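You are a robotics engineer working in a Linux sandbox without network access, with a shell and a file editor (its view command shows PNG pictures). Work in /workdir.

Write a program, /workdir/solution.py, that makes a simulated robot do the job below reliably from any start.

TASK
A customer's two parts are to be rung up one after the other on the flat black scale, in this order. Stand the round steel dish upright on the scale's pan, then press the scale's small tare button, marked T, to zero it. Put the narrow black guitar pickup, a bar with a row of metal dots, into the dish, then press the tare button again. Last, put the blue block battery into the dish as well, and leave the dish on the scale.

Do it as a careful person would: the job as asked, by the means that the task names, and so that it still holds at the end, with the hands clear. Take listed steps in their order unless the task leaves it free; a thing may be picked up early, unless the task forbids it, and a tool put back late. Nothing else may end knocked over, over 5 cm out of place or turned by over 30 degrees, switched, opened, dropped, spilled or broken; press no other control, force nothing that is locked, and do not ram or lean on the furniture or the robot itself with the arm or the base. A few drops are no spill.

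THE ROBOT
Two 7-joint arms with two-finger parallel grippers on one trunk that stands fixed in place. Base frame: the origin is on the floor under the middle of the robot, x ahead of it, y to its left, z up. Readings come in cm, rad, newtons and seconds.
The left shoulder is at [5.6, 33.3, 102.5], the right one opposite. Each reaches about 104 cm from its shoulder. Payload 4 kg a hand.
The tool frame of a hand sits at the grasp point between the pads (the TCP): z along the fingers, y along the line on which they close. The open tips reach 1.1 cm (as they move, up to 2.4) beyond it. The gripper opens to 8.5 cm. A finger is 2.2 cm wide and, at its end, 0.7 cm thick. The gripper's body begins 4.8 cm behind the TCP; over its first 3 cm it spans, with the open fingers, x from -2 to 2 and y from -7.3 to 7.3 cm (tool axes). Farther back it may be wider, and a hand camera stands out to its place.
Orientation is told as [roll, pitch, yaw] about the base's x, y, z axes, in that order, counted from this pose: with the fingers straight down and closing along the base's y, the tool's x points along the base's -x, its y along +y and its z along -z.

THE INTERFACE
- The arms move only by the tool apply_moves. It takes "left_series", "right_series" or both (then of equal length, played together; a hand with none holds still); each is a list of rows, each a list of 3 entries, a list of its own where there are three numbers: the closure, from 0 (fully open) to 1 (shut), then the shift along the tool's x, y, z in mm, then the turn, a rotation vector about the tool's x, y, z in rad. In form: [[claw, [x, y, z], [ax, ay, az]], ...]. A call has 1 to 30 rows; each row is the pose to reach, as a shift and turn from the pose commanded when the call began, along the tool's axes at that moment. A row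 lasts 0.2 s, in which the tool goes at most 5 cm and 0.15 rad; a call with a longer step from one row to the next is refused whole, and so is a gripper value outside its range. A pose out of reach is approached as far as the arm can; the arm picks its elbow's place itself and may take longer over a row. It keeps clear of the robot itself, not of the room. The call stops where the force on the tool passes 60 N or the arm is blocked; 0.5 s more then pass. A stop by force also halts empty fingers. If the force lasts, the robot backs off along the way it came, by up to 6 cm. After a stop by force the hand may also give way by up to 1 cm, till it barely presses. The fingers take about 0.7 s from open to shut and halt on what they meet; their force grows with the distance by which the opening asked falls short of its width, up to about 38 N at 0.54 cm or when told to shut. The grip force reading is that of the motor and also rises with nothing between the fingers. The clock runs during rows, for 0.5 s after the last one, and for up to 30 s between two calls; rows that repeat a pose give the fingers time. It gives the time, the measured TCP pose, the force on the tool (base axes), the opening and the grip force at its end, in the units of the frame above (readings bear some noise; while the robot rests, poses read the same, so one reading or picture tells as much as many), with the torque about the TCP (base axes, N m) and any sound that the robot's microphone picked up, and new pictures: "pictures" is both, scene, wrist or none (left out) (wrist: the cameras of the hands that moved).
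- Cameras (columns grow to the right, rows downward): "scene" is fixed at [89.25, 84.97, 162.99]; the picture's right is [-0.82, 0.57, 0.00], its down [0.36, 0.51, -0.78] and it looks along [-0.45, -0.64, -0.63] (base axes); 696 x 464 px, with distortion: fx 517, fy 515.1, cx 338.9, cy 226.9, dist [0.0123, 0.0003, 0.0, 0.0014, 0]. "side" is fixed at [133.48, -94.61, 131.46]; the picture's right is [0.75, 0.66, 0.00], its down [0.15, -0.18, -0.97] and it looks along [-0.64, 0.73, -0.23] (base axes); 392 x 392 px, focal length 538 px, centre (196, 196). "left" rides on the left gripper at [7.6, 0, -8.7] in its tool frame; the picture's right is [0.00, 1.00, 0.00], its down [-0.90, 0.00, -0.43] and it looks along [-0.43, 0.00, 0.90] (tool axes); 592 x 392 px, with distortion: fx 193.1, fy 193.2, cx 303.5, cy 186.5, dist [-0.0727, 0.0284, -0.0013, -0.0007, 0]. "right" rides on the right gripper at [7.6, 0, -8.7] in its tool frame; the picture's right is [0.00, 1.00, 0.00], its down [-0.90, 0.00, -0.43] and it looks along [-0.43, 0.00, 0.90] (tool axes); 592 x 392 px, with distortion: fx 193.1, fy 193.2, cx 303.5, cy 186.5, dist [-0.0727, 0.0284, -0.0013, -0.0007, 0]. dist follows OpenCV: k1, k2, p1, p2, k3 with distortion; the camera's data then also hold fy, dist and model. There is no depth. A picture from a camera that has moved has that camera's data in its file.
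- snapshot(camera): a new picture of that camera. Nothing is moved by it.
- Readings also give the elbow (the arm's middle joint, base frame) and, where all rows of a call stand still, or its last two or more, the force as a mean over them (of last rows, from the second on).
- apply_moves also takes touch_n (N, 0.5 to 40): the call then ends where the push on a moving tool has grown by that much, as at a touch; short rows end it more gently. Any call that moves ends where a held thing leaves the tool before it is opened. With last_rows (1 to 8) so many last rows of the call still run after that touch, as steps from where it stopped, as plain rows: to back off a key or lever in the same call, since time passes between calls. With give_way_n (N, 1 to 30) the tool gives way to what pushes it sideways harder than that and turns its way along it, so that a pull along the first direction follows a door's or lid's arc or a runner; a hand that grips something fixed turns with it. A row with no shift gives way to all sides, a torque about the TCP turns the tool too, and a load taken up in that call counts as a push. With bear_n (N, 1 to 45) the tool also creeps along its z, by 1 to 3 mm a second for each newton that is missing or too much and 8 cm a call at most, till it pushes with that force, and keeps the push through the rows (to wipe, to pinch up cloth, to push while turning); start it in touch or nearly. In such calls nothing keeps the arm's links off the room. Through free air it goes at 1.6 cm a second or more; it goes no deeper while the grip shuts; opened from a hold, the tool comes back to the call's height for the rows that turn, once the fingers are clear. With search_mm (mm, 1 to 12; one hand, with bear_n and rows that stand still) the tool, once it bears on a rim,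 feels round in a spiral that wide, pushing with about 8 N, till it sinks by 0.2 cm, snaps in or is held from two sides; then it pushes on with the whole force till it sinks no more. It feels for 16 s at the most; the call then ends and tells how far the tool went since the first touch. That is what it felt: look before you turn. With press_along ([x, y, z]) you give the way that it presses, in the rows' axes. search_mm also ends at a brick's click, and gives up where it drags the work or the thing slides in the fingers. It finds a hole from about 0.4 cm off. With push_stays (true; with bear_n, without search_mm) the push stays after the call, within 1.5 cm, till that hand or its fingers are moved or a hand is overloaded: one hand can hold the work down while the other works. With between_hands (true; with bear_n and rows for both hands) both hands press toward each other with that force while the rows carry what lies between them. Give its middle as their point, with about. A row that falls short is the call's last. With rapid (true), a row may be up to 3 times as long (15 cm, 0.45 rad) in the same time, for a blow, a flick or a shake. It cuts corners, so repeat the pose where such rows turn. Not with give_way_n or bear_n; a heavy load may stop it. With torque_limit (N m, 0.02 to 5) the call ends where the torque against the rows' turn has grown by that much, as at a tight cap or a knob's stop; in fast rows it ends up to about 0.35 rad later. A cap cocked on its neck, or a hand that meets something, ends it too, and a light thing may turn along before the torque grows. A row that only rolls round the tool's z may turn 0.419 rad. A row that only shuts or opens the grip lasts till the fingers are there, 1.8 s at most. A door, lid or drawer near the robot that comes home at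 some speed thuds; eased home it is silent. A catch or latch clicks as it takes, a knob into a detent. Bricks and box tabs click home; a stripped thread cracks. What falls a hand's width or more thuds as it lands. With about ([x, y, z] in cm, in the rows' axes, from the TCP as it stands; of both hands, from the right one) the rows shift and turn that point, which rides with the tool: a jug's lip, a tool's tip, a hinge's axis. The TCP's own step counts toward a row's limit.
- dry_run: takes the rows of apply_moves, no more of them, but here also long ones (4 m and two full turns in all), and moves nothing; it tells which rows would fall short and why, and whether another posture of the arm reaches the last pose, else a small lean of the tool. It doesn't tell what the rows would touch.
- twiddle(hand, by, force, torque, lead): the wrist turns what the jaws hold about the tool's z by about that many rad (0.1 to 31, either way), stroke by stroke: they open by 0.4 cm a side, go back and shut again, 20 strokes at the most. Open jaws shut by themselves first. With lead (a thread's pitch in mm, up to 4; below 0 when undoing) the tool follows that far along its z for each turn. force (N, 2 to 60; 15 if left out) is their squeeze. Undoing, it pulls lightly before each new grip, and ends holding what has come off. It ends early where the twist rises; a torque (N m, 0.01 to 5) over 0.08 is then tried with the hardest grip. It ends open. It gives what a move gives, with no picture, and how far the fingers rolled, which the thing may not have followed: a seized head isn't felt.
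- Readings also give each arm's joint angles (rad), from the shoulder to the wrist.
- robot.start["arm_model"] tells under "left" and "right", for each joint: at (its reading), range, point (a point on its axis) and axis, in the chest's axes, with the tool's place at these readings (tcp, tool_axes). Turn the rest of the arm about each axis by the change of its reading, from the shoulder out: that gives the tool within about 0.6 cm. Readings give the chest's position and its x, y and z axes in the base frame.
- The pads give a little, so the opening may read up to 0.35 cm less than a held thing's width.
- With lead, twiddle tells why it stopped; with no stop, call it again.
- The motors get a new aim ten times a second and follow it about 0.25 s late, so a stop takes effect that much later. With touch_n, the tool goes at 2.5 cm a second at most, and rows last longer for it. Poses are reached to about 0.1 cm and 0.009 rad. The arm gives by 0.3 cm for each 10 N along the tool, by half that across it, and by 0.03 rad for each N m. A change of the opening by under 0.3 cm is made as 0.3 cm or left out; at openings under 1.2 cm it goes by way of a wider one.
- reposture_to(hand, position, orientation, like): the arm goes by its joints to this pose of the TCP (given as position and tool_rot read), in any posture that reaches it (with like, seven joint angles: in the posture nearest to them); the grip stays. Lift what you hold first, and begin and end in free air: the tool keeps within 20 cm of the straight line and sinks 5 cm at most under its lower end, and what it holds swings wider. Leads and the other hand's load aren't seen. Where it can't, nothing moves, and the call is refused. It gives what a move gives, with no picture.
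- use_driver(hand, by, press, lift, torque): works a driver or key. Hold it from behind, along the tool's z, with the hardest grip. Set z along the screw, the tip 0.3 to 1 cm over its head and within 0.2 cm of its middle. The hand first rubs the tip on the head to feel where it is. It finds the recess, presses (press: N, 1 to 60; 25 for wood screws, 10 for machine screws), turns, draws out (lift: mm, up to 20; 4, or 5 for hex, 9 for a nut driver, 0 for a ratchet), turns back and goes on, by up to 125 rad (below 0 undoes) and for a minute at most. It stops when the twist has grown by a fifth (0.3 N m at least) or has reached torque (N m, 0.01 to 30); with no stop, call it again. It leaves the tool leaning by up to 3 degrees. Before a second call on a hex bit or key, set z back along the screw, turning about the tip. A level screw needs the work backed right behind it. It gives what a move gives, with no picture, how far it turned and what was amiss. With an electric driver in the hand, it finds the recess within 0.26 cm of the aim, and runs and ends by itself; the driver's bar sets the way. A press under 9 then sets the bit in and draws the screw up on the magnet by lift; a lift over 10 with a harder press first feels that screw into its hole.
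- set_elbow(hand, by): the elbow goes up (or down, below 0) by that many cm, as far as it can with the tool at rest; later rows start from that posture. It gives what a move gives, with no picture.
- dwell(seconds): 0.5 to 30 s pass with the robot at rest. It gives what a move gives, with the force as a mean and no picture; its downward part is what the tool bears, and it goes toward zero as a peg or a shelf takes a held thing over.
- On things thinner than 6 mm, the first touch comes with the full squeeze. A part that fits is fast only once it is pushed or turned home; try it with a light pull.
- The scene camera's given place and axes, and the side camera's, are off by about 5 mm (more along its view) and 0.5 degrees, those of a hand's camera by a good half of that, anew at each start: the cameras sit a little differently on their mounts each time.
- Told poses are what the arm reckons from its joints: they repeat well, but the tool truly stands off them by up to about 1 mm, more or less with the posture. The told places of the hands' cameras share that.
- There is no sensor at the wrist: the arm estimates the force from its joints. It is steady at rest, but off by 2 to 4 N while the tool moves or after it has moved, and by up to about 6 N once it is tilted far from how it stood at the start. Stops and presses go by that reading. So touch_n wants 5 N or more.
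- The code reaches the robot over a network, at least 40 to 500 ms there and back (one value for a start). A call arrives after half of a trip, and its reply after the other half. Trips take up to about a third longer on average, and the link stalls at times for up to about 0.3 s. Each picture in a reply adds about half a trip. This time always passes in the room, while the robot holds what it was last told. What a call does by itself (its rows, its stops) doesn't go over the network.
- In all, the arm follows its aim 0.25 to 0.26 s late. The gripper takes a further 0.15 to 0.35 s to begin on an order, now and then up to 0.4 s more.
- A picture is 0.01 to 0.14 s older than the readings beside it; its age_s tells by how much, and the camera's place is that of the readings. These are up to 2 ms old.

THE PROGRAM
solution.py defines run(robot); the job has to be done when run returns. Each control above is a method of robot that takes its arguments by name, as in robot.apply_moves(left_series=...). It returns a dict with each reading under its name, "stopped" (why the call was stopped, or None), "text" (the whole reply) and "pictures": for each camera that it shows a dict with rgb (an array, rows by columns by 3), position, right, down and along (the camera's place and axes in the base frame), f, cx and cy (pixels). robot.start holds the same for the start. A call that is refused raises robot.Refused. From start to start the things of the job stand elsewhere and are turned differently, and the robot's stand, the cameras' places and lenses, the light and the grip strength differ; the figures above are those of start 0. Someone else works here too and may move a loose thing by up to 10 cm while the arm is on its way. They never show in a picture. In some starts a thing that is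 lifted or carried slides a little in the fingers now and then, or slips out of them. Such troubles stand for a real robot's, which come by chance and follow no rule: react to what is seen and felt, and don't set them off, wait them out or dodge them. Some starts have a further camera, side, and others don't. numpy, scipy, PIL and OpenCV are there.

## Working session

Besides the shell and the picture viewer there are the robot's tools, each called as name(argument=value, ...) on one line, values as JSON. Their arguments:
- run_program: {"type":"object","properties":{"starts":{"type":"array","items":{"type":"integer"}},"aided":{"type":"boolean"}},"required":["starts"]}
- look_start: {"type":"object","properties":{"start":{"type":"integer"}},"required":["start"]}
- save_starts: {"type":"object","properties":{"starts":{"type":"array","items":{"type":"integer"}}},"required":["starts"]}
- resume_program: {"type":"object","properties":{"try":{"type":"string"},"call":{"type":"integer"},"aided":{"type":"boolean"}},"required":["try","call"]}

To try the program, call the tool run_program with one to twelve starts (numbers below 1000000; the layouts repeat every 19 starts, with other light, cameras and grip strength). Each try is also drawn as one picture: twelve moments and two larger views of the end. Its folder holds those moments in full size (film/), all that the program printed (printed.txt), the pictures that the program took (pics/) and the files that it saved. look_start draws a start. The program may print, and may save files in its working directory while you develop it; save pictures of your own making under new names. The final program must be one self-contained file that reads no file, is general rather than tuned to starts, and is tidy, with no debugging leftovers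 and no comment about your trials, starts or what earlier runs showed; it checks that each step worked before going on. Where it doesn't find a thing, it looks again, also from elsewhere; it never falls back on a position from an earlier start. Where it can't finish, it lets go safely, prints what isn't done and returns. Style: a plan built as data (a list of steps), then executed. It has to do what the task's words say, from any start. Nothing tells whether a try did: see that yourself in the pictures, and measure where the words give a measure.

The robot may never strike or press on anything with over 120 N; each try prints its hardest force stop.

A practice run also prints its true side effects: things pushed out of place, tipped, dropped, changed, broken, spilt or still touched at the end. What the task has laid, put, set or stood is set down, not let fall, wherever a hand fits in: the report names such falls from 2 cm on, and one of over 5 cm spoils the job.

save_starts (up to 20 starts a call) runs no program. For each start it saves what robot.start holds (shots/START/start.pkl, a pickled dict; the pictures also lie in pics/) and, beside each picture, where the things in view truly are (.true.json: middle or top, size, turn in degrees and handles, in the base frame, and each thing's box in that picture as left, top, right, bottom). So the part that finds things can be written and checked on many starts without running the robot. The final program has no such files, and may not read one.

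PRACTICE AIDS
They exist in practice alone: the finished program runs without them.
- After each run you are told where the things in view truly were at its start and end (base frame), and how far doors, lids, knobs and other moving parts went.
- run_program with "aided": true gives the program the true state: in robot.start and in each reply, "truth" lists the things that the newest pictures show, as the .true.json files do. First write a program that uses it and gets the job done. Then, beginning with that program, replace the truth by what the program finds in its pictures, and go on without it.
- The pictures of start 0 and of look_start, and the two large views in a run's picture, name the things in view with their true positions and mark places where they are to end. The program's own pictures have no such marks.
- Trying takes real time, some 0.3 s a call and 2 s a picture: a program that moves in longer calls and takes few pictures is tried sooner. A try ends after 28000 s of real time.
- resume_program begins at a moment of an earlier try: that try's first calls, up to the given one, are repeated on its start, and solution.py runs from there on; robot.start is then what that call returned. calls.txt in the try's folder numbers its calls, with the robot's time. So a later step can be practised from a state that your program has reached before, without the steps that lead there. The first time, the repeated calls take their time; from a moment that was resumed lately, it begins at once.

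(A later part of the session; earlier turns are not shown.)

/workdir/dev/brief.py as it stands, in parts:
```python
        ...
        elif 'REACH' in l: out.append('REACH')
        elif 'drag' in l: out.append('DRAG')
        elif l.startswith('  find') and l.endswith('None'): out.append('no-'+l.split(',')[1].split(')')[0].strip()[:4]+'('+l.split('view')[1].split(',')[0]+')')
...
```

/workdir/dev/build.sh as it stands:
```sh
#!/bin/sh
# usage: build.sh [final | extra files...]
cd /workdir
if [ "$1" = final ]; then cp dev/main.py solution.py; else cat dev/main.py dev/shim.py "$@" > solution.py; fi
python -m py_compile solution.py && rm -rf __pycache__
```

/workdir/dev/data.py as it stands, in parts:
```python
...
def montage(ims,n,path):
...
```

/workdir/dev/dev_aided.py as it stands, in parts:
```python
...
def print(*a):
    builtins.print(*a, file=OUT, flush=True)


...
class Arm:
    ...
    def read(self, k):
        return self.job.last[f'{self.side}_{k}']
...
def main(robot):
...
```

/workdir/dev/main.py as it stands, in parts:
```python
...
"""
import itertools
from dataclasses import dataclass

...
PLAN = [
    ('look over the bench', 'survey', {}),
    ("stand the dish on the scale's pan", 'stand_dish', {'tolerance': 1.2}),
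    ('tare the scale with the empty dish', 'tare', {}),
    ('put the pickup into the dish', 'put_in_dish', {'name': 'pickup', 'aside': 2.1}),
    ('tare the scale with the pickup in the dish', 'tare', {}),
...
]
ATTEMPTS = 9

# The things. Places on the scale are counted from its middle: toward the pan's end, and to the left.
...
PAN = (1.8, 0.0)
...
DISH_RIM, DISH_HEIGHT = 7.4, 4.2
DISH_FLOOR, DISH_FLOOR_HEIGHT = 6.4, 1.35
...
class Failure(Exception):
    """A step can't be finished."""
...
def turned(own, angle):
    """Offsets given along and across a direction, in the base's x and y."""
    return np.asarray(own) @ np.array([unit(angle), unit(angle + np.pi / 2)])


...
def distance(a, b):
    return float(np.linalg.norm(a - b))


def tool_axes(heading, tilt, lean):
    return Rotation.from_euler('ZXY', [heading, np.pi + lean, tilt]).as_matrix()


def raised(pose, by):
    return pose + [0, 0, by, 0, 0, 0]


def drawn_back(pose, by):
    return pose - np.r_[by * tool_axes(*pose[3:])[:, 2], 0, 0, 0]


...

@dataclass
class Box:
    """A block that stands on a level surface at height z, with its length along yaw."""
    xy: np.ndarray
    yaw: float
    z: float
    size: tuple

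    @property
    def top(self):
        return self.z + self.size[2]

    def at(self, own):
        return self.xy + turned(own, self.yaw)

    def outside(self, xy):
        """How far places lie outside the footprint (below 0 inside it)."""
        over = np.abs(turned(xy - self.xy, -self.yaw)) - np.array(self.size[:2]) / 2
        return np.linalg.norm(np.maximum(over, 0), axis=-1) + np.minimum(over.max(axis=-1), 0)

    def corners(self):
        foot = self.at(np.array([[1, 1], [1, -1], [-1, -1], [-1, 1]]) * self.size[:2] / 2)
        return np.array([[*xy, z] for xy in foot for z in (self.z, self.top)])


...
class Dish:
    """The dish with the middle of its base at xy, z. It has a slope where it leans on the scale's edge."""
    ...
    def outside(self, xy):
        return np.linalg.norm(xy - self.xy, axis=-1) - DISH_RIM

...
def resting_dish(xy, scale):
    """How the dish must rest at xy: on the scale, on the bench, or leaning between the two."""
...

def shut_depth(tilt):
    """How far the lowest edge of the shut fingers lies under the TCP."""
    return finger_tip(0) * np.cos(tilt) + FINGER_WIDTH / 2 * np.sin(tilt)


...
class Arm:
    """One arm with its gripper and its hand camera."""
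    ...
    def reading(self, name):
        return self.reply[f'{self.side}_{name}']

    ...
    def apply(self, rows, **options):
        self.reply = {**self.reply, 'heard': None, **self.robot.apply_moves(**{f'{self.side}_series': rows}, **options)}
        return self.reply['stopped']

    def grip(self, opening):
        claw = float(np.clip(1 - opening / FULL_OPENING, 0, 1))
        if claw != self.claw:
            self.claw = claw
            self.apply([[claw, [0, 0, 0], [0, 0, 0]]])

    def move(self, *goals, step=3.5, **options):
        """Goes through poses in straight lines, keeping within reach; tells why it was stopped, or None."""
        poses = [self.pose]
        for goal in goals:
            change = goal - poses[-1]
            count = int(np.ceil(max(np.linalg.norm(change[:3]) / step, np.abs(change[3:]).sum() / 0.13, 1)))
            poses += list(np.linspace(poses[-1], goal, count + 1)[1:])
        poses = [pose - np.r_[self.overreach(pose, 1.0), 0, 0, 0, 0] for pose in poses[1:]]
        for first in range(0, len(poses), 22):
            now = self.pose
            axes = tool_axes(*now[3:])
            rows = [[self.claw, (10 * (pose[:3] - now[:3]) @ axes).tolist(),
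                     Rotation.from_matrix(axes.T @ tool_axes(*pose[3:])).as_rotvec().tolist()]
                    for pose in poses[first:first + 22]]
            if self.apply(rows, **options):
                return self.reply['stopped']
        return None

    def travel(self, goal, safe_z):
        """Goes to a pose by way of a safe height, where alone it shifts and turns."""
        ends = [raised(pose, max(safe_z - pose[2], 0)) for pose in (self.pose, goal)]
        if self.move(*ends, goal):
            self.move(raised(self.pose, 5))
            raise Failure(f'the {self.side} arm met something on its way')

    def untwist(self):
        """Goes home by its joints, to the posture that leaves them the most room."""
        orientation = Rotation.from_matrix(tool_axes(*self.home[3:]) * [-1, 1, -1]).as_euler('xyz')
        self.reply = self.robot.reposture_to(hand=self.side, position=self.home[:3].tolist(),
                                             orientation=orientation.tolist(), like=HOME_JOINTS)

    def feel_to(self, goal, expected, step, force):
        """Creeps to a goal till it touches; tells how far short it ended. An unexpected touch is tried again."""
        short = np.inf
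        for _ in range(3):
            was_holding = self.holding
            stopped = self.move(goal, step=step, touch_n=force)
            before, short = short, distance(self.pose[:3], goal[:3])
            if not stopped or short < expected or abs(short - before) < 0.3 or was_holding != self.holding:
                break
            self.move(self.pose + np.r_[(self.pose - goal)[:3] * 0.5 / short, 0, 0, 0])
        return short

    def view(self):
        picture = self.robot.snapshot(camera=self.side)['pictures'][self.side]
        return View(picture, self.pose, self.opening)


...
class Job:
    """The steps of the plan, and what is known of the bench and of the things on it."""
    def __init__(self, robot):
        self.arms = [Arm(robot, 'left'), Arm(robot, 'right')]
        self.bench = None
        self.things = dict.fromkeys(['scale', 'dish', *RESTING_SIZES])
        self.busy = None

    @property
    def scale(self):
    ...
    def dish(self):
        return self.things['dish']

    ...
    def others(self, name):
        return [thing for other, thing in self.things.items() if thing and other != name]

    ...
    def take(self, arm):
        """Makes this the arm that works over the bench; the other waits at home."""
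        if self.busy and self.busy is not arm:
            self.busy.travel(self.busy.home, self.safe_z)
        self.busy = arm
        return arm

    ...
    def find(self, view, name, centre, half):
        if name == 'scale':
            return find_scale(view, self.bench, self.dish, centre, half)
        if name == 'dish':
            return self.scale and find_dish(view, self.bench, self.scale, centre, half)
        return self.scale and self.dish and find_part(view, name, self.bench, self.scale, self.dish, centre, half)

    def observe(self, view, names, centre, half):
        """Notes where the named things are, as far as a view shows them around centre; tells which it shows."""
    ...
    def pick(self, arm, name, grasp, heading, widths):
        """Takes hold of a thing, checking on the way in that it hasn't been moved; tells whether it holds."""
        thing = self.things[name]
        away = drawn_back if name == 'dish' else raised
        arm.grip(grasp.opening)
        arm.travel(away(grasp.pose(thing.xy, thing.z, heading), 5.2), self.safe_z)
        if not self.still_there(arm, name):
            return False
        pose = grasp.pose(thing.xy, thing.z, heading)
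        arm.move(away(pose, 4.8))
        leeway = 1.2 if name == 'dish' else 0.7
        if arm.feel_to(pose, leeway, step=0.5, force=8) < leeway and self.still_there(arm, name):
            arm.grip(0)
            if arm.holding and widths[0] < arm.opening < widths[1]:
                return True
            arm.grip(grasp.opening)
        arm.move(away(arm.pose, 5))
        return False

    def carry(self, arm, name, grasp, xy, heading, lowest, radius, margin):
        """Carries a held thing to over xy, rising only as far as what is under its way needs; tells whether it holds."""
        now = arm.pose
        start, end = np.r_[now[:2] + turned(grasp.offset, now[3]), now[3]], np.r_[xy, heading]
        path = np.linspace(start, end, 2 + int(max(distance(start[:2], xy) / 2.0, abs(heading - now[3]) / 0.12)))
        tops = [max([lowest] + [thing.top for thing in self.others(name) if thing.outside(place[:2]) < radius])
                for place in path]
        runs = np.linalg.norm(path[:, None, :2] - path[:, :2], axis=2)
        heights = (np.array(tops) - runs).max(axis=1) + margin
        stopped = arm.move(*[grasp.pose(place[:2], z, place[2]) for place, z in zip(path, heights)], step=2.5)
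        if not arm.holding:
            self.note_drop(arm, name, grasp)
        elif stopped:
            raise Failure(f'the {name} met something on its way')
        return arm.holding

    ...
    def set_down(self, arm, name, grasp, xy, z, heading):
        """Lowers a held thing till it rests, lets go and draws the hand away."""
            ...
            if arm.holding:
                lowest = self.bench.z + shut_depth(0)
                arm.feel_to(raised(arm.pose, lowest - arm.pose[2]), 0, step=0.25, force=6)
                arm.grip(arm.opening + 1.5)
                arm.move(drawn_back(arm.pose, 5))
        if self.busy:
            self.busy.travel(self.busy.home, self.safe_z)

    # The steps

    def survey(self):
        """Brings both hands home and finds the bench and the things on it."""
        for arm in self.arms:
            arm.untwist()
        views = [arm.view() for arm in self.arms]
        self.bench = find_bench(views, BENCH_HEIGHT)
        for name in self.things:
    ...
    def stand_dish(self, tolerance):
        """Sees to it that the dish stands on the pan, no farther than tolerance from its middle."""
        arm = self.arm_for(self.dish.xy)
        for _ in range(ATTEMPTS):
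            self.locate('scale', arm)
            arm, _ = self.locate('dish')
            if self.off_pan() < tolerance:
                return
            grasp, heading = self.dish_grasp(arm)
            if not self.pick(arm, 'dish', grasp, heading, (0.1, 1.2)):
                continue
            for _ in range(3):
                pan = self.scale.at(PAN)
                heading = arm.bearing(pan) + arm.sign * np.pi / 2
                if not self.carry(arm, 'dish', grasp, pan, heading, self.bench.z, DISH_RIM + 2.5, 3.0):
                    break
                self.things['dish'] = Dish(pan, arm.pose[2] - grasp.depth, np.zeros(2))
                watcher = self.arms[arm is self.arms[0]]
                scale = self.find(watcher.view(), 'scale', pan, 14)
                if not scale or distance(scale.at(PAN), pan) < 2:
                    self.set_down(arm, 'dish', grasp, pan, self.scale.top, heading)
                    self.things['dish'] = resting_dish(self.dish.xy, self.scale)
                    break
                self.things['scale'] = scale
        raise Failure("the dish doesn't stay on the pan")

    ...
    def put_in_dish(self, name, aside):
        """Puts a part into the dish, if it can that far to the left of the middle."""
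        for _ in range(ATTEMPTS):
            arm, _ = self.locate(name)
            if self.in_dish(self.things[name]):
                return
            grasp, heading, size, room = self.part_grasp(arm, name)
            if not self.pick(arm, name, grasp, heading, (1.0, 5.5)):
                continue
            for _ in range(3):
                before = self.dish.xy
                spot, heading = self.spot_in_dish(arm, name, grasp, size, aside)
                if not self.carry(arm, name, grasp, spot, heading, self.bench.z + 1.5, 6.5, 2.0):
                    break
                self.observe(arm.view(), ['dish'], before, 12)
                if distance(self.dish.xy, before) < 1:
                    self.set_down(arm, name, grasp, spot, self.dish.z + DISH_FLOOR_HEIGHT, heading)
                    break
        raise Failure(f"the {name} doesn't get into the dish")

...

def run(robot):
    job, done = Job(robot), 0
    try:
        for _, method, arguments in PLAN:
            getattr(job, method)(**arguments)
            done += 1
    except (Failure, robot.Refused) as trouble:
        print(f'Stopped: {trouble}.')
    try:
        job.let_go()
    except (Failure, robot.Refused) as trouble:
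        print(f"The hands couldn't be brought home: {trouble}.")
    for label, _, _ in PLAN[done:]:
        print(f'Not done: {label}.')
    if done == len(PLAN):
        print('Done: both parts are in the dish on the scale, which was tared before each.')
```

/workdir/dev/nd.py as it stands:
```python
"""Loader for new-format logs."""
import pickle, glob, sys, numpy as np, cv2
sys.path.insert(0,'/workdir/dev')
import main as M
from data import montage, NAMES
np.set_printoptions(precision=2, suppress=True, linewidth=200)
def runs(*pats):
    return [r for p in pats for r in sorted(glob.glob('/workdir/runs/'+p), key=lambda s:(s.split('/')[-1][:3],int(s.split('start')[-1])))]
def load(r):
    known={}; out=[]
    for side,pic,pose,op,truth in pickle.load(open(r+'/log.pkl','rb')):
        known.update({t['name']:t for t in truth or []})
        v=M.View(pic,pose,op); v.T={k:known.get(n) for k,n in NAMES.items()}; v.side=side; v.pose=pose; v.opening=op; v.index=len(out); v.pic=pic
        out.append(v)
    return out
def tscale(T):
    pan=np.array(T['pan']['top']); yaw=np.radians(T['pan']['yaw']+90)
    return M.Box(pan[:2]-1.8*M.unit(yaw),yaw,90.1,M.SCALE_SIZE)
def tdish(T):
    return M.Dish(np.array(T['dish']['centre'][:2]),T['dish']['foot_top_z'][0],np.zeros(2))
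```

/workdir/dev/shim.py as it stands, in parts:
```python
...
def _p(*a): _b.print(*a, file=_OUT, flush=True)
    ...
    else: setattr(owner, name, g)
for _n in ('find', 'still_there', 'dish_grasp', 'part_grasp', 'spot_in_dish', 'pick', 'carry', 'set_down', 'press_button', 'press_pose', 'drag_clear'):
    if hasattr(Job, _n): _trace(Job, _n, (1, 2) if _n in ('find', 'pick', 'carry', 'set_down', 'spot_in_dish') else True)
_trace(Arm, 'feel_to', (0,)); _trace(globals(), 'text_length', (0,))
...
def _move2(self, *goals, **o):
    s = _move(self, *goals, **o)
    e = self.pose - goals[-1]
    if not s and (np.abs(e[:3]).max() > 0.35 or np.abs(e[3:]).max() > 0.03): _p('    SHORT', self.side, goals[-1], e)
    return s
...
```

```bash
cd /workdir; python dev/brief.py '013*'; grep JOINTS runs/013*/dbg.txt; head -5 runs/013_start26/calls.txt; python - <<'EOF'
import pickle, numpy as np
np.set_printoptions(precision=2,suppress=True,linewidth=200)
J=pickle.load(open('/workdir/runs/013_start17/joints.pkl','rb'))
for k,j in J.items():
    j=np.array(j); print(k); print('j2',j[:,1]); print('j3',j[:,2])
EOF
```

```text
013_start13 | surve@0 | stand@16 f0.04 pick f2.16 | tare@56 f1.08 click t3.00 | put_i@77 f0.11 pick f1.23 | tare@106 f0.99 click t3.00 | put_i@122 no-scal(18) f0.14 pick f1.19 | check@147 t4.20
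013_start17 | surve@0 | stand@16 no-scal(3) GONE PICK-NO no-scal(6) f0.08 pick f1.21 | tare@75 f1.09 click t3.00 | put_i@97 f0.10 pick f1.32 | tare@131 f0.97 click t3.00 | put_i@149 f0.07 pick f1.33 | check@180 t4.15
013_start26 | surve@0 | stand@16 f0.15 pick f1.31 | tare@64 f1.07 click t2.95 | put_i@89 f0.07 GONE PICK-NO f0.10 pick f1.26 | tare@145 f0.99 click t2.95 | put_i@164 f0.06 pick f1.32 | check@202 t4.20
runs/013_start13/dbg.txt:JOINTS left [-0.47  0.02 -0.55  1.33 -0.02  0.61 -1.67] [0.31 0.59 0.02 1.79 0.34 1.15 0.  ]
runs/013_start13/dbg.txt:JOINTS right [-0.05 -0.   -0.31  0.44  0.    0.88 -0.58] [0.53 0.97 0.08 1.57 0.17 1.54 0.65]
runs/013_start17/dbg.txt:JOINTS left [-0.11  0.01 -0.38  1.33 -0.02  0.59 -1.59] [0.56 0.6  0.03 1.95 0.23 1.14 0.02]
runs/013_start17/dbg.txt:JOINTS right [-0.34 -0.04 -0.44  0.43 -0.02  0.69 -0.57] [0.41 0.94 0.07 2.05 0.23 1.77 0.46]
runs/013_start26/dbg.txt:JOINTS left [-0.3  -0.01 -0.56  1.32 -0.03  0.52 -1.67] [0.47 0.61 0.   2.05 0.35 1.13 0.02]
runs/013_start26/dbg.txt:JOINTS right [-0.12 -0.01  0.03  0.5  -0.18  0.7  -0.37] [0.63 0.93 0.41 1.8  0.   1.69 0.82]
1 8.1 s reposture_to
2 16.6 s reposture_to
3 17.0 s snapshot
4 17.7 s snapshot
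5 21.5 s apply_moves
left
j2 [0.39 0.01 0.02 0.15 0.4  0.4  0.4  0.02 0.14 0.14 0.26 0.26 0.36 0.36 0.56 0.6  0.6  0.52 0.41 0.41 0.45 0.01]
j3 [-0.15 -0.08 -0.08  0.03 -0.33 -0.33 -0.33 -0.26 -0.24 -0.24  0.01  0.01  0.02  0.02 -0.03 -0.03 -0.03 -0.03 -0.38 -0.38 -0.37 -0.11]
right
j2 [ 0.28  0.28  0.61  0.62  0.63  0.6   0.28  0.28  0.26  0.26  0.72  0.73  0.76  0.76  0.81  0.94  0.93  0.93  0.94  0.41  0.41  0.28  0.28  0.6   0.61  0.62  0.59  0.28  0.28 -0.04 -0.04  0.41  0.41
  0.46  0.46  0.93  0.92  0.92  0.94  0.39  0.39  0.26  0.01]
j3 [-0.44 -0.44 -0.3  -0.29 -0.29 -0.29 -0.41 -0.41 -0.11 -0.11 -0.09 -0.09 -0.09 -0.09 -0.21 -0.21 -0.25 -0.25 -0.24 -0.35 -0.35 -0.37 -0.37 -0.24 -0.23 -0.23 -0.23 -0.35 -0.35 -0.05 -0.05 -0.06 -0.06
 -0.06 -0.06 -0.08 -0.09 -0.09 -0.08 -0.11 -0.11 -0.14  0.07]
```

```bash
cd /workdir && python - <<'EOF'
p='dev/main.py'; s=open(p).read()
def rep(a,b,n=1):
    global s
    assert s.count(a)>=1,a
    s=s.replace(a,b)
rep("ATTEMPTS = 9\n","ATTEMPTS = 8    # at taking a thing to its place\nROUNDS = 3      # of a whole step, each from home\n")
rep("""            rows = [[self.claw, (10 * (pose[:3] - now[:3]) @ axes).tolist(),
                     Rotation.from_matrix(axes.T @ tool_axes(*pose[3:])).as_rotvec().tolist()]
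                    for pose in poses[first:first + 22]]
            if self.apply(rows, **options):
                return self.reply['stopped']
        return None
""","""            stretch = poses[first:first + 22]
            rows = [[self.claw, (10 * (pose[:3] - now[:3]) @ axes).tolist(),
                     Rotation.from_matrix(axes.T @ tool_axes(*pose[3:])).as_rotvec().tolist()] for pose in stretch]
            if self.apply(rows, **options) or distance(self.pose[:3], stretch[-1][:3]) > 1.2:
                return False
        return True
""")
rep("keeping within reach; tells why it was stopped, or None.","keeping within reach; tells whether it came through.")
rep("""        if self.move(*ends, goal):
            self.move(raised(self.pose, 5))
            raise Failure(f'the {self.side} arm met something on its way')
""","""        if not self.move(*ends, goal):
            raise Failure(f'the {self.side} arm was held up on its way')

    def go_home(self, safe_z):
        if not self.move(raised(self.pose, max(safe_z - self.pose[2], 0)), self.home) or self.twisted:
            self.untwist()
""")
rep("""            stopped = self.move(goal, step=step, touch_n=force)
""","""            arrived = self.move(goal, step=step, touch_n=force)
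""")
rep("if not stopped or short < expected","if arrived or short < expected")
rep("""    @property
    def pose(self):""","""    @property
    def twisted(self):
        \"\"\"Whether the elbow has wandered so far to the side that the shoulder's joints may run out.\"\"\"
        return abs(self.reading('joint angles')[2]) > 0.9

    @property
    def pose(self):""")
rep("""        if self.busy and self.busy is not arm:
            self.busy.travel(self.busy.home, self.safe_z)
""","""        if self.busy and (self.busy is not arm or arm.twisted):
            self.busy.go_home(self.safe_z)
""")
rep("""        self.busy = None

""","""        self.busy = None    # the arm that is away from home
        self.load = None

""")
rep("""def shut_depth(tilt):""","""@dataclass
class Load:
    \"\"\"A thing in the hand: its name, how it is held, and the place and heading at which it was taken.\"\"\"
    name: str
    grasp: Grasp
    xy: np.ndarray
    z: float
    heading: float


def shut_depth(tilt):""")
rep("""            arm.grip(0)
            if arm.holding and widths""","""            arm.grip(0)
            self.load = Load(name, grasp, thing.xy, thing.z, heading)
            if arm.holding and widths""")
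a=s.index("    def carry(self"); b=s.index("    # The steps")
s=s[:a]+'''    def load_place(self, arm):
        """Where the load is, going by the hand."""
        pose = arm.pose
        return pose[:2] + turned(self.load.grasp.offset, pose[3])

    def carry(self, arm, xy, heading):
        """Carries the load to over xy, only as high as what is under its way needs; tells whether it got there."""
        name, grasp = self.load.name, self.load.grasp
        radius, lowest, margin = (DISH_RIM + 2.5, 0.0, 3.0) if name == 'dish' else (6.5, 1.5, 2.0)
        start, end = np.r_[self.load_place(arm), arm.pose[3]], np.r_[xy, heading]
        path = np.linspace(start, end, 2 + int(max(distance(start[:2], xy) / 2.0, abs(heading - start[2]) / 0.12)))
        tops = [max([self.bench.z + lowest] + [thing.top for thing in self.others(name) if thing.outside(at) < radius])
                for at in path[:, :2]]
        runs = np.linalg.norm(path[:, None, :2] - path[:, :2], axis=2)
        heights = (np.array(tops) - runs).max(axis=1) + margin
        arrived = arm.move(*[grasp.pose(place[:2], z, place[2]) for place, z in zip(path, heights)], step=2.5)
        self.things[name].xy = self.load_place(arm)
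        if arm.holding and not arrived:
            raise Failure(f'the {name} was held up on its way')
        return arm.holding

    def lower(self, arm, z):
        """Lowers the load onto a surface at height z; tells whether it did get that low (it may have slid)."""
        pose = arm.pose
        goal = raised(pose, z + self.load.grasp.depth - 1.2 - pose[2])
        if arm.feel_to(goal, 1.7, step=0.25, force=6) < 3.7 or not arm.holding:
            return True
        arm.move(pose)
        return False

    def release(self, arm):
        if self.load.name == 'dish':
            arm.grip(3.0)
            arm.move(drawn_back(arm.pose, 5))
        else:
            arm.grip(arm.opening + 1.2)
            arm.move(raised(arm.pose, 6))

    def let_go(self):
        """Puts a load back where it was taken, or failing that down where it is, and brings both hands home."""
        for arm in self.arms:
            if arm.holding:
                with contextlib.suppress(Failure):
                    self.carry(arm, self.load.xy, self.load.heading)
                arm.feel_to(raised(arm.pose, self.bench.z + self.load.grasp.depth - 1.2 - arm.pose[2]), 1.7, 0.25, 6)
                self.release(arm)
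            arm.go_home(self.safe_z)
        self.busy = None

'''+s[b:]
rep("import itertools\n","import contextlib\nimport itertools\n")
rep("""                if not self.carry(arm, 'dish', grasp, pan, heading, self.bench.z, DISH_RIM + 2.5, 3.0):
                    break
                self.things['dish'] = Dish(pan, arm.pose[2] - grasp.depth, np.zeros(2))
                watcher = self.arms[arm is self.arms[0]]
                scale = self.find(watcher.view(), 'scale', pan, 14)
                if not scale or distance(scale.at(PAN), pan) < 2:
                    self.set_down(arm, 'dish', grasp, pan, self.scale.top, heading)
                    self.things['dish'] = resting_dish(self.dish.xy, self.scale)
                    break
                self.things['scale'] = scale
""","""                if not self.carry(arm, pan, heading):
                    break
                self.things['dish'] = Dish(pan, arm.pose[2] - grasp.depth, np.zeros(2))
                watcher = self.arms[arm is self.arms[0]]
                self.observe(watcher.view(), ['scale'], pan, 14)
                if distance(self.scale.at(PAN), pan) < 2 and self.lower(arm, self.scale.top):
                    self.release(arm)
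                    break
            else:
                raise Failure("the dish can't be set down on the pan")
            self.things['dish'] = resting_dish(self.dish.xy, self.scale)
""")
rep("""                if not self.carry(arm, name, grasp, spot, heading, self.bench.z + 1.5, 6.5, 2.0):
                    break
                self.observe(arm.view(), ['dish'], before, 12)
                if distance(self.dish.xy, before) < 1:
                    self.set_down(arm, name, grasp, spot, self.dish.z + DISH_FLOOR_HEIGHT, heading)
                    break
""","""                if not self.carry(arm, spot, heading):
                    break
                self.observe(arm.view(), ['dish'], before, 12)
                if distance(self.dish.xy, before) < 1.2 and self.lower(arm, self.dish.z + DISH_FLOOR_HEIGHT):
                    self.release(arm)
                    break
            else:
                raise Failure(f"the {name} can't be set down in the dish")
""")
a=s.index("def run(robot):")
s=s[:a]+'''def execute(job, label, method, arguments):
    """Does one step of the plan, beginning anew from home if it fails; tells whether it is done."""
    for _ in range(ROUNDS):
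        try:
            getattr(job, method)(**arguments)
            return True
        except (Failure, job.refused) as trouble:
            print(f'Trying to {label}: {trouble}.')
            with contextlib.suppress(job.refused):
                job.let_go()
    return False


def run(robot):
    job = Job(robot)
    for index, step in enumerate(PLAN):
        if not execute(job, *step):
            for label, _, _ in PLAN[index:]:
                print(f'Not done: {label}.')
            return
    with contextlib.suppress(robot.Refused):
        job.let_go()
    print('Done: both parts are in the dish on the scale, which was tared before each.')
'''
rep("""        self.arms = [Arm(robot, 'left'), Arm(robot, 'right')]
""","""        self.refused = robot.Refused
        self.arms = [Arm(robot, 'left'), Arm(robot, 'right')]
""")
open(p,'w').write(s)
p='dev/shim.py'; s=open(p).read()
rep("""'carry', 'set_down', 'press_button', 'press_pose', 'drag_clear'):""","""'carry', 'lower', 'press_button', 'press_pose', 'drag_clear'):""")
rep("('find', 'pick', 'carry', 'set_down', 'spot_in_dish')","('find', 'pick', 'carry', 'spot_in_dish')")
rep("if not s and (np.abs(e[:3])","if not self.reply['stopped'] and (np.abs(e[:3])")
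open(p,'w').write(s)
EOF
cat > dev/stage.py <<'EOF'


# ---- staged drops ----
_carry0 = Job.carry
_LEFT = {'dish': 1, 'pickup': 1, 'battery': 1}
_RANGE = {'dish': (4, 17), 'pickup': (5.5, 11.5), 'battery': (5.5, 11)}
def _carry1(self, arm, xy, heading):
    name = self.load.name
    if not hasattr(self, 'rng'):
        self.rng = np.random.default_rng(int(abs(self.scale.xy[0]) * 1e6) % 100000)
    if _LEFT[name] <= 0:
        return _carry0(self, arm, xy, heading)
    _LEFT[name] -= 1
    want = self.rng.uniform(*_RANGE[name])
    centre = self.scale.at(PAN) if name == 'dish' else self.dish.xy
    start = np.r_[self.load_place(arm), arm.pose[3]]
    path = np.linspace(start, np.r_[xy, heading], 200)
    k = np.argmin(np.abs(np.linalg.norm(path[:, :2] - centre, axis=1) - want))
    _carry0(self, arm, path[k, :2], path[k, 2] + self.rng.normal(0, 0.25))
    _p('STAGE drop', name, round(want, 1), arm.pose)
    arm.grip(arm.opening + (2.5 if name == 'dish' else 1.5))
    if name == 'dish': arm.move(drawn_back(arm.pose, 5))
    arm.grip(0)
    return False
Job.carry = _carry1
EOF
sed -i "s/        elif 'drag' in l/        elif l.startswith('STAGE'): out.append('<'+l.split()[2][:4]+l.split()[3]+'>')\n        elif 'drag' in l/" dev/brief.py
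sh dev/build.sh dev/stage.py
```

```text
(no output)
```

run_program(starts=[30,31,32,33,34,35], aided=true)

```text
start 30: the program ran to its end; ended at 270 s after 149 calls; force stops 0; side effects: none; picture: runs/014_start30/film.png
truly, at the start (base frame, cm): steel parts dish middle [68.3, 35.4, 92.2], turned -140.0 degrees; kitchen scale pan top [74.8, 0.0, 91.9], turned -90.0 degrees; kitchen scale tare button middle [64.4, -5.5, 92.0], slid to -0.0 (shut 0.0, open 0.2); spare guitar pickup middle [64.4, -31.2, 90.9], turned 20.0 degrees; block battery middle [82.7, -41.0, 92.5], turned -9.0 degrees
truly, at the end (base frame, cm): steel parts dish middle [74.9, -0.5, 94.0], turned -155.0 degrees; kitchen scale pan top [74.8, 0.0, 91.9], turned -90.0 degrees; kitchen scale tare button middle [64.4, -5.5, 92.0], slid to -0.0 (shut 0.0, open 0.2); spare guitar pickup middle [74.0, 1.4, 94.1], turned 25.0 degrees; block battery middle [76.1, -2.5, 95.7], turned -99.0 degrees
truly, parts that move: kitchen scale tare button slides from 0 (shut) to 2 (open) mm: -0 at the start, -0 to 1.5 on the way, -0 at the end; white jig wire turns from -8 (shut) to 22 (open) degrees: 12 at the start, 12 to 12 on the way, 12 at the end
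Done: both parts are in the dish on the scale, which was tared before each.

start 31: the program ran to its end; ended at 230 s after 115 calls; force stops 0; side effects: spare guitar pickup was let fall 5 cm into its place; picture: runs/014_start31/film.png
truly, at the start (base frame, cm): steel parts dish middle [64.9, 24.4, 92.2], turned 9.0 degrees; kitchen scale pan top [69.8, -5.0, 91.9], turned -90.0 degrees; kitchen scale tare button middle [59.4, -10.5, 92.0], slid to -0.0 (shut 0.0, open 0.2); spare guitar pickup middle [59.5, -44.2, 90.9], turned -84.0 degrees; block battery middle [62.7, -37.3, 92.5], turned 177.0 degrees; kitchen scale middle [68.0, -5.0, 91.0], turned -90.0 degrees
truly, at the end (base frame, cm): steel parts dish middle [70.1, -4.7, 94.0], turned 4.0 degrees; kitchen scale pan top [69.8, -5.1, 91.9], turned -90.0 degrees; kitchen scale tare button middle [59.4, -10.6, 92.0], slid to -0.0 (shut 0.0, open 0.2); spare guitar pickup middle [68.3, -7.5, 94.1], turned -35.0 degrees; block battery middle [72.8, -5.2, 94.2], turned 114.0 degrees; kitchen scale middle [68.0, -5.1, 91.0], turned -90.0 degrees; loose guitar neck middle [82.4, 46.5, 91.2], turned -89.0 degrees
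truly, parts that move: kitchen scale tare button slides from 0 (shut) to 2 (open) mm: -0 at the start, -0 to 1.5 on the way, -0 at the end; white jig wire turns from -8 (shut) to 22 (open) degrees: 12 at the start, 12 to 12 on the way, 12 at the end
Done: both parts are in the dish on the scale, which was tared before each.

start 32: the program ran to its end; ended at 431 s after 259 calls; force stops 0; side effects: none; picture: runs/014_start32/film.png
truly, at the start (base frame, cm): steel parts dish middle [64.3, 44.9, 92.2], turned 5.0 degrees; kitchen scale pan top [69.8, 5.0, 91.9], turned -90.0 degrees; kitchen scale tare button middle [59.4, -0.5, 92.0], slid to -0.0 (shut 0.0, open 0.2); spare guitar pickup middle [75.8, -22.2, 90.9], turned -135.0 degrees; block battery middle [76.0, -8.2, 92.5], turned -139.0 degrees; kitchen scale middle [68.0, 5.0, 91.0], turned -90.0 degrees
truly, at the end (base frame, cm): steel parts dish middle [68.9, 5.5, 94.0], turned -29.0 degrees; kitchen scale pan top [69.8, 5.0, 91.9], turned -90.0 degrees; kitchen scale tare button middle [59.4, -0.5, 92.0], slid to -0.0 (shut 0.0, open 0.2); spare guitar pickup middle [68.2, 2.9, 94.1], turned -180.0 degrees; block battery middle [70.8, 7.7, 95.7], turned -148.0 degrees; kitchen scale middle [68.0, 5.0, 91.0], turned -90.0 degrees
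truly, parts that move: kitchen scale tare button slides from 0 (shut) to 2 (open) mm: -0 at the start, -0 to 1.5 on the way, -0 at the end; white jig wire turns from -8 (shut) to 22 (open) degrees: 12 at the start, 12 to 12 on the way, 12 at the end; red pliers handle turns from 0 (shut) to 32 (open) degrees: -0 at the start, -0 to -0 on the way, -0 at the end
Trying to put the battery into the dish: the battery doesn't get into the dish.
Trying to check that the dish stands on the scale with both parts: the battery isn't in the dish.
Done: both parts are in the dish on the scale, which was tared before each.

start 33: the program ran to its end; ended at 231 s after 129 calls; force stops 0; side effects: none; picture: runs/014_start33/film.png
truly, at the start (base frame, cm): steel parts dish middle [62.0, 41.1, 92.2], turned 158.0 degrees; kitchen scale pan top [69.8, 0.0, 91.9], turned -90.0 degrees; kitchen scale tare button middle [59.4, -5.5, 92.0], slid to -0.0 (shut 0.0, open 0.2); spare guitar pickup middle [73.2, -14.5, 90.9], turned -68.0 degrees; block battery middle [57.5, -41.0, 92.5], turned -149.0 degrees; kitchen scale middle [68.0, 0.0, 91.0], turned -90.0 degrees
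truly, at the end (base frame, cm): steel parts dish middle [69.3, -0.1, 94.0], turned 123.0 degrees; kitchen scale pan top [69.8, 0.0, 91.9], turned -90.0 degrees; kitchen scale tare button middle [59.4, -5.5, 92.0], slid to -0.0 (shut 0.0, open 0.2); spare guitar pickup middle [68.8, 1.7, 94.1], turned 28.0 degrees; block battery middle [70.6, -1.7, 95.7], turned 118.0 degrees; loose guitar neck middle [82.4, 51.5, 91.2], turned -89.0 degrees
truly, parts that move: kitchen scale tare button slides from 0 (shut) to 2 (open) mm: -0 at the start, -0 to 1.5 on the way, -0 at the end; white jig wire turns from -8 (shut) to 22 (open) degrees: 12 at the start, 12 to 12 on the way, 12 at the end
Done: both parts are in the dish on the scale, which was tared before each.

start 34: the program ran to its end; ended at 252 s after 115 calls; force stops 0; side effects: none; picture: runs/014_start34/film.png
truly, at the start (base frame, cm): steel parts dish middle [63.9, 42.2, 92.2], turned 51.0 degrees; kitchen scale pan top [69.8, 0.0, 91.9], turned -90.0 degrees; kitchen scale tare button middle [59.4, -5.5, 92.0], slid to -0.0 (shut 0.0, open 0.2); spare guitar pickup middle [58.5, -33.5, 90.9], turned 8.0 degrees; block battery middle [65.8, -41.6, 92.5], turned -124.0 degrees; kitchen scale middle [68.0, 0.0, 91.0], turned -90.0 degrees
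truly, at the end (base frame, cm): steel parts dish middle [70.0, 0.2, 94.0], turned 33.0 degrees; kitchen scale pan top [69.8, -0.1, 91.9], turned -90.0 degrees; kitchen scale tare button middle [59.4, -5.6, 92.0], slid to -0.0 (shut 0.0, open 0.2); spare guitar pickup middle [68.4, -2.6, 95.5], turned 19.0 degrees; block battery middle [70.0, 2.8, 94.2], turned -85.0 degrees; loose guitar neck middle [82.4, 51.5, 91.2], turned -89.0 degrees
truly, parts that move: kitchen scale tare button slides from 0 (shut) to 2 (open) mm: -0 at the start, -0 to 1.5 on the way, -0 at the end; white jig wire turns from -8 (shut) to 22 (open) degrees: 12 at the start, 12 to 12 on the way, 12 at the end
Done: both parts are in the dish on the scale, which was tared before each.

start 35: the program ran to its end; ended at 247 s after 129 calls; force stops 0; side effects: none; picture: runs/014_start35/film.png
truly, at the start (base frame, cm): steel parts dish middle [63.0, 28.6, 92.2], turned 94.0 degrees; kitchen scale pan top [69.8, 0.0, 91.9], turned -90.0 degrees; kitchen scale tare button middle [59.4, -5.5, 92.0], slid to -0.0 (shut 0.0, open 0.2); spare guitar pickup middle [72.6, -38.3, 90.9], turned -84.0 degrees; block battery middle [63.4, -47.1, 92.5], turned 134.0 degrees; kitchen scale middle [68.0, 0.0, 91.0], turned -90.0 degrees
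truly, at the end (base frame, cm): steel parts dish middle [69.5, -0.2, 94.0], turned 63.0 degrees; kitchen scale pan top [69.8, 0.0, 91.9], turned -90.0 degrees; kitchen scale tare button middle [59.4, -5.5, 92.0], slid to -0.0 (shut 0.0, open 0.2); spare guitar pickup middle [68.8, 2.4, 94.1], turned 28.0 degrees; block battery middle [71.0, -2.0, 95.7], turned 130.0 degrees; loose guitar neck middle [82.4, 51.5, 91.2], turned -89.0 degrees
truly, parts that move: kitchen scale tare button slides from 0 (shut) to 2 (open) mm: -0 at the start, -0 to 1.5 on the way, -0 at the end; white jig wire turns from -8 (shut) to 22 (open) degrees: 12 at the start, 12 to 12 on the way, 12 at the end
Done: both parts are in the dish on the scale, which was tared before each.
```

```bash
cd /workdir; python dev/brief.py '014*'; cat > dev/seg.sh <<'EOF'
#!/bin/sh
# usage: seg.sh run from-regex lines [skip]
awk "/$2/,0" /workdir/runs/$1/dbg.txt | grep -v 'fit_dish' | grep -v ', dish) -> Dish' | grep -v ', scale) -> Box' | grep -v '^    [lr][a-z]* 1 ' | sed -e "s/('ale pan[^)]*), //; s/stopped in row.*hand)//; s/the force on the tool changed by as much as//; s/  */ /g" | cut -c1-${5:-220} | tail -n +${4:-1} | head -$3
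EOF
chmod +x dev/seg.sh; dev/seg.sh 014_start32 'STAGE drop battery' 42
```

```text
014_start30 | surve@0 | stand@16 f0.10 pick <dish12.6> f0.07 pick SHORT f2.20 | tare@87 f1.11 click t3.00 | put_i@109 GONE PICK-NO f0.06 pick <pick10.3> f0.10 pick f1.22 no-pick(26) no-pick(28) | tare@190 no-pick(31) f1.00 click no-pick(32) t3.00 | put_i@208 f0.09 pick <batt10.4> f0.09 pick f1.31 | check@262 no-pick(41) t4.20
014_start31 | surve@0 | stand@16 f0.09 pick <dish15.1> f0.05 pick f1.20 | tare@90 f1.06 click t3.00 | put_i@113 f0.08 pick <pick5.6> | tare@144 f0.99 click t3.00 | put_i@162 f0.08 pick <batt8.2> f0.05 pick f1.25 | check@223 t4.25
014_start32 | surve@0 | stand@15 f0.10 pick <dish12.3> f0.14 pick f2.13 f0.08 pick f1.10 | tare@113 f1.07 click t3.05 | put_i@135 f0.07 pick <pick5.7> | tare@159 f1.01 click t3.05 | put_i@177 no-scal(26) f0.12 pick <batt10.0> f1.25 PICK-NO f1.13 PICK-NO f1.07 PICK-NO f0.95 PICK-NO f1.27 PICK-NO f4.38 PICK-NO f1.23 PICK-NO | put_i@318 f1.20 PICK-NO SHORT f0.73 SHORT PICK-NO f3.81 PICK-NO f2.08 PICK-NO no-scal(51) f0.12 pick f1.22 SHORT | check@415 | check@422 t4.25
014_start33 | surve@0 | stand@15 f0.02 pick <dish7.9> f0.06 pick f1.19 | tare@81 f1.10 click t3.00 | put_i@103 f0.05 pick <pick8.6> f0.14 pick f1.36 | tare@154 f0.98 click t3.00 | put_i@171 f0.05 pick <batt9.9> f0.05 pick f1.26 | check@224 t4.20
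014_start34 | surve@0 | stand@16 f0.11 pick <dish15.1> f0.07 pick f1.17 | tare@100 f1.11 click t3.00 | put_i@126 f0.03 pick <pick5.6> | tare@155 f1.02 click t3.00 | put_i@176 f0.07 pick <batt8.2> f0.05 pick f1.29 SHORT | check@243 t4.20
014_start35 | surve@0 | stand@15 f0.05 pick STOP[: the held thing left the tool; the commanded] DROP <dish6.8> f0.16 pick f1.27 | tare@85 f1.15 click t3.05 | put_i@108 f0.11 pick <pick8.8> f0.09 pick f1.25 | tare@164 f1.01 click t3.05 | put_i@183 f0.04 pick <batt10.5> f0.07 pick f1.22 | check@239 t4.30
STAGE drop battery 10.0 [ 74.26 -3.7 101.62 0.73 0.3 -0. ]
view29 right [ 69.03 -5.9 103.1 0.41 0.44 0. ] 8.53 [('ts dish', [69.9, 5.0, 94.0], -37.0, 0), (' pickup', [69.1, 1.5, 94.1], 171.0, 0), ('battery', [74.3, -3.3, 94.3], -140.0, 0)]
 fit_part (view29, pickup) -> (Box([78.35 1.94] y90 z90.08 (8.2, 2.0, 1.6)), 0.30)
 fit_part (view29, pickup) -> (Box([69.25 1.66] y172 z93.23 (8.2, 2.0, 1.6)), 0.92)
 fit_part (view29, pickup) -> (Box([78.37 9.23] y92 z90.08 (8.2, 2.0, 1.6)), 0.24)
 find (view29, pickup) -> Box([69.25 1.66] y172 z93.23 (8.2, 2.0, 1.6))
 fit_part (view29, battery) -> (Box([74.58 -3.05] y37 z91.88 (2.6, 1.8, 4.6)), 0.89)
 find (view29, battery) -> Box([74.58 -3.05] y37 z91.88 (2.6, 1.8, 4.6))
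 part_grasp (right, battery) -> (Grasp([0.67 0. ] d3.58 t0.65 o6.2), -0.68, (1.80, 2.60, 4.60), -0.15)
view30 right [ 74.01 -2.57 100.69 -0.68 0.65 -0. ] 6.32 [('ts dish', [69.9, 5.0, 94.0], -37.0, 0), (' pickup', [69.1, 1.5, 94.1], 171.0, 0), ('battery', [74.3, -3.3, 94.3], -140.0, 0)]
 fit_part (view30, battery) -> (Box([74.28 -3.2 ] y37 z91.88 (2.6, 1.8, 4.6)), 0.82)
 still_there (right, battery) -> True
 right 10 [74.06 -3. 96.77 -0.69 0.66 0.01] w 6.32 F [2.2, 0.5, 0.6] STOP : 
 right 4 [74.15 -3.13 96.59 -0.68 0.66 0.01] w 6.32 F [4.2, -0.9, 0.4] STOP : 
 feel_to (right) -> 1.25
 pick (right, battery) -> False
view31 right [ 68.75 -5.56 103.21 0.41 0.44 -0. ] 8.53 [('ts dish', [69.8, 5.0, 94.0], -37.0, 0), (' pickup', [69.1, 1.6, 94.1], 171.0, 0), ('battery', [74.3, -3.3, 94.3], -140.0, 0)]
 fit_part (view31, pickup) -> (Box([78.43 2.92] y90 z90.08 (8.2, 2.0, 1.6)), 0.14)
 fit_part (view31, pickup) -> (Box([69.13 1.68] y-8 z93.23 (8.2, 2.0, 1.6)), 0.93)
 find (view31, pickup) -> Box([69.13 1.68] y-8 z93.23 (8.2, 2.0, 1.6))
 fit_part (view31, battery) -> (Box([74.6 -3.05] y40 z91.88 (2.6, 1.8, 4.6)), 0.89)
 find (view31, battery) -> Box([74.6 -3.05] y40 z91.88 (2.6, 1.8, 4.6))
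 part_grasp (right, battery) -> (Grasp([0.62 0. ] d3.60 t0.60 o4.9), -0.62, (1.80, 2.60, 4.60), -0.11)
view32 right [ 74.06 -2.64 100.66 -0.62 0.6 -0. ] 4.93 [('ts dish', [69.8, 5.0, 94.0], -37.0, 0), (' pickup', [69.1, 1.6, 94.1], 171.0, 0), ('battery', [74.3, -3.3, 94.3], -140.0, 0)]
 fit_part (view32, battery) -> (Box([74.3 -3.12] y40 z91.88 (2.6, 1.8, 4.6)), 0.83)
 still_there (right, battery) -> True
 right 10 [74.07 -3.13 96.62 -0.63 0.61 0.01] w 4.93 F [1.0, -1.2, 0.0] STOP : 
 right 4 [74.11 -3.24 96.46 -0.62 0.6 0. ] w 4.93 F [2.1, -1.5, -0.7] STOP : 
 feel_to (right) -> 1.13
 pick (right, battery) -> False
view33 right [ 68.78 -5.53 103.17 0.41 0.45 -0. ] 8.53 [('ts dish', [69.8, 5.0, 94.0], -37.0, 0), (' pickup', [69.0, 1.6, 94.1], 171.0, 0), ('battery', [74.3, -3.3, 94.3], -140.0, 0)]
 fit_part (view33, pickup) -> (Box([78.39 8.19] y90 z90.08 (8.2, 2.0, 1.6)), 0.16)
 fit_part (view33, pickup) -> (Box([69.14 1.71] y-9 z93.23 (8.2, 2.0, 1.6)), 0.93)
 find (view33, pickup) -> Box([69.14 1.71] y-9 z93.23 (8.2, 2.0, 1.6))
 fit_part (view33, battery) -> (Box([74.61 -3.06] y40 z91.88 (2.6, 1.8, 4.6)), 0.89)
 find (view33, battery) -> Box([74.61 -3.06] y40 z91.88 (2.6, 1.8, 4.6))
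 part_grasp (right, battery) -> (Grasp([0.62 0. ] d3.60 t0.60 o4.9), -0.62, (1.80, 2.60, 4.60), -0.07)
view34 right [ 74.11 -2.71 100.56 -0.62 0.6 -0. ] 4.93 [('ts dish', [69.8, 5.0, 94.0], -37.0, 0), (' pickup', [69.0, 1.6, 94.1], 171.0, 0), ('battery', [74.3, -3.3, 94.3], -140.0, 0)]
 fit_part (view34, battery) -> (Box([74.31 -3.14] y40 z91.88 (2.6, 1.8, 4.6)), 0.84)
 still_there (right, battery) -> True
 right 10 [74.09 -3.04 96.67 -0.63 0.61 0.02] w 4.93 F [1.9, -0.1, -0.1] STOP : 
 right 4 [74.15 -3.17 96.41 -0.63 0.61 0.01] w 4.93 F [3.0, -1.4, -0.4] STOP : 
```

```bash
cd /workdir && cat > dev/pic.py <<'EOF'
"""pic.py run:view[:x0,y0,x1,y1] ... -> view/a.png"""
import sys; sys.path.insert(0,'/workdir/dev')
from nd import *
ims=[]; cache={}
for a in sys.argv[2:]:
    r,i,*box=a.split(':')
    if r not in cache: cache={r:pickle.load(open(runs(r)[0]+'/log.pkl','rb'))}
    im=cache[r][int(i)][1]['rgb']
    x0,y0,x1,y1=map(int,box[0].split(',')) if box else (156,10,452,270)
    im=cv2.resize(im[y0:y1,x0:x1],None,fx=1.3,fy=1.3,interpolation=cv2.INTER_CUBIC)
    cv2.putText(im,f'{r[-7:]}:{i}',(4,14),0,0.5,(255,0,0)); ims.append(im)
montage(ims,int(sys.argv[1]),'a.png')
EOF
python dev/pic.py 3 014_start32:29 014_start32:30 014_start32:-1 014_start30:26 014_start30:31 014_start34:-1; dev/seg.sh 014_start30 'STAGE drop pickup' 60 | grep -A9 'lower' | cut -c1-200; grep -h 'SHORT\|REACH' runs/014*/dbg.txt; dev/seg.sh 014_start34 'STAGE drop battery' 40 | tail -24 | grep -v fit_part
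```

```text
 lower (right, 93.26) -> True
view26 right [ 68.68 -1.48 103.11 0.47 0.45 0. ] 8.52 [('ts dish', [74.9, -0.5, 94.0], -155.0, 0), (' pickup', [74.0, 1.4, 94.1], 25.0, 180), ('battery', [82.7, -41.0, 92.5], -9.0, 0)]
 fit_part (view26, pickup) -> (Box([77.22 2.9 ] y32 z93.26 (8.2, 2.0, 1.6)), 0.39)
 find (view26, pickup) -> None
view27 left [ 51.09 32.96 116.99 0. 0.45 0. ] 8.52 [('ts dish', [74.9, -0.5, 94.0], -155.0, 0), (' pickup', [74.0, 1.4, 94.1], 25.0, 180), ('battery', [82.7, -41.0, 92.5], -9.0, 0)]
 fit_part (view27, pickup) -> (Box([72.52 3.25] y24 z93.26 (8.2, 2.0, 1.6)), 0.55)
 fit_part (view27, pickup) -> (Box([88.9 26.96] y87 z90.11 (8.2, 2.0, 1.6)), 0.36)
 fit_part (view27, pickup) -> (Box([92.56 29.85] y182 z90.11 (8.2, 2.0, 1.6)), 0.26)
 fit_part (view27, pickup) -> (Box([97.82 50.66] y30 z90.11 (8.2, 2.0, 1.6)), 0.00)
 find (view27, pickup) -> Box([72.52 3.25] y24 z93.26 (8.2, 2.0, 1.6))
    SHORT left [68.54  3.26 98.9   1.13  0.   -0.35] [-0.33 -0.5  -0.35 -0.02 -0.    0.01]
    SHORT right [73.82 -2.85 95.51 -0.56  0.5   0.  ] [ 0.28 -0.37  0.57 -0.01  0.    0.01]
    SHORT right [ 74.1   -3.22 101.08  -0.57   0.5    0.01] [-0.29  0.36 -0.55  0.01 -0.01 -0.01]
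    SHORT right [ 69.98   7.17 102.87   0.56   0.3   -0.  ] [-0.57 -0.35 -0.05 -0.    0.    0.  ]
    SHORT right [ 70.01   2.85 102.2    0.08   0.25   0.01] [-0.49 -0.25 -0.06  0.    0.   -0.  ]
view27 right [ 62.57 -14.59 93.01 0.63 0.25 0. ] 5.6 [('ts dish', [70.0, 0.2, 94.0], 33.0, 0), (' pickup', [68.3, -2.6, 95.5], 19.0, 21), ('battery', [62.6, -14.6, 91.0], -52.0, 90)]
 still_there (right, battery) -> True
 pick (right, battery) -> True
 spot_in_dish (right, battery) -> ([70.44 3.16], 0.08)
 carry (right, [70.44 3.16]) -> True
view28 right [ 70.02 2.89 101.04 0.08 0.25 0. ] 2.62 [('ts dish', [70.0, 0.2, 94.0], 33.0, 0), (' pickup', [68.3, -2.6, 95.5], 19.0, 21), ('battery', [70.1, 2.9, 99.0], -85.0, 90)]
 right 3 [70.02 2.95 96.21 0.08 0.26 0. ] w 2.62 F [0.0, 1.0, 3.5] STOP : 
 feel_to (right) -> 1.29
 lower (right, 93.27) -> True
 SHORT right [ 70.01 2.85 102.2 0.08 0.25 0.01] [-0.49 -0.25 -0.06 0. 0. -0. ]
view29 right [ 65. -0.04 103.18 0.51 0.44 -0.01] 8.48 [('ts dish', [70.0, 0.2, 94.0], 33.0, 0), (' pickup', [68.4, -2.6, 95.5], 19.0, 21), ('battery', [70.0, 2.8, 94.2], -85.0, 90)]
 find (view29, pickup) -> Box([68.28 -3.72] y38 z93.27 (8.2, 2.0, 1.6))
 find (view29, battery) -> Box([70.36 2.81] y5 z93.27 (4.6, 2.6, 1.8))
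STEP check_result () {} clock 243.1
view30 right [ 59.63 -4.55 106.09 0.49 0.45 0. ] 8.48 [('ts dish', [70.0, 0.2, 94.0], 33.0, 0), (' pickup', [68.4, -2.6, 95.5], 19.0, 21), ('battery', [70.0, 2.8, 94.2], -85.0, 90)]
 find (view30, pickup) -> Box([68. -2.87] y20 z93.27 (8.2, 2.0, 1.6))
 find (view30, battery) -> Box([70.06 2.4 ] y3 z93.27 (2.6, 1.8, 4.6))
 text_length (view30) -> 4.20
JOINTS left [-0.24 0.01 -0.39 1.26 -0.1 0.59 -2.07] [0.56 0.63 0.19 1.83 0.25 1.15 0.01]
```

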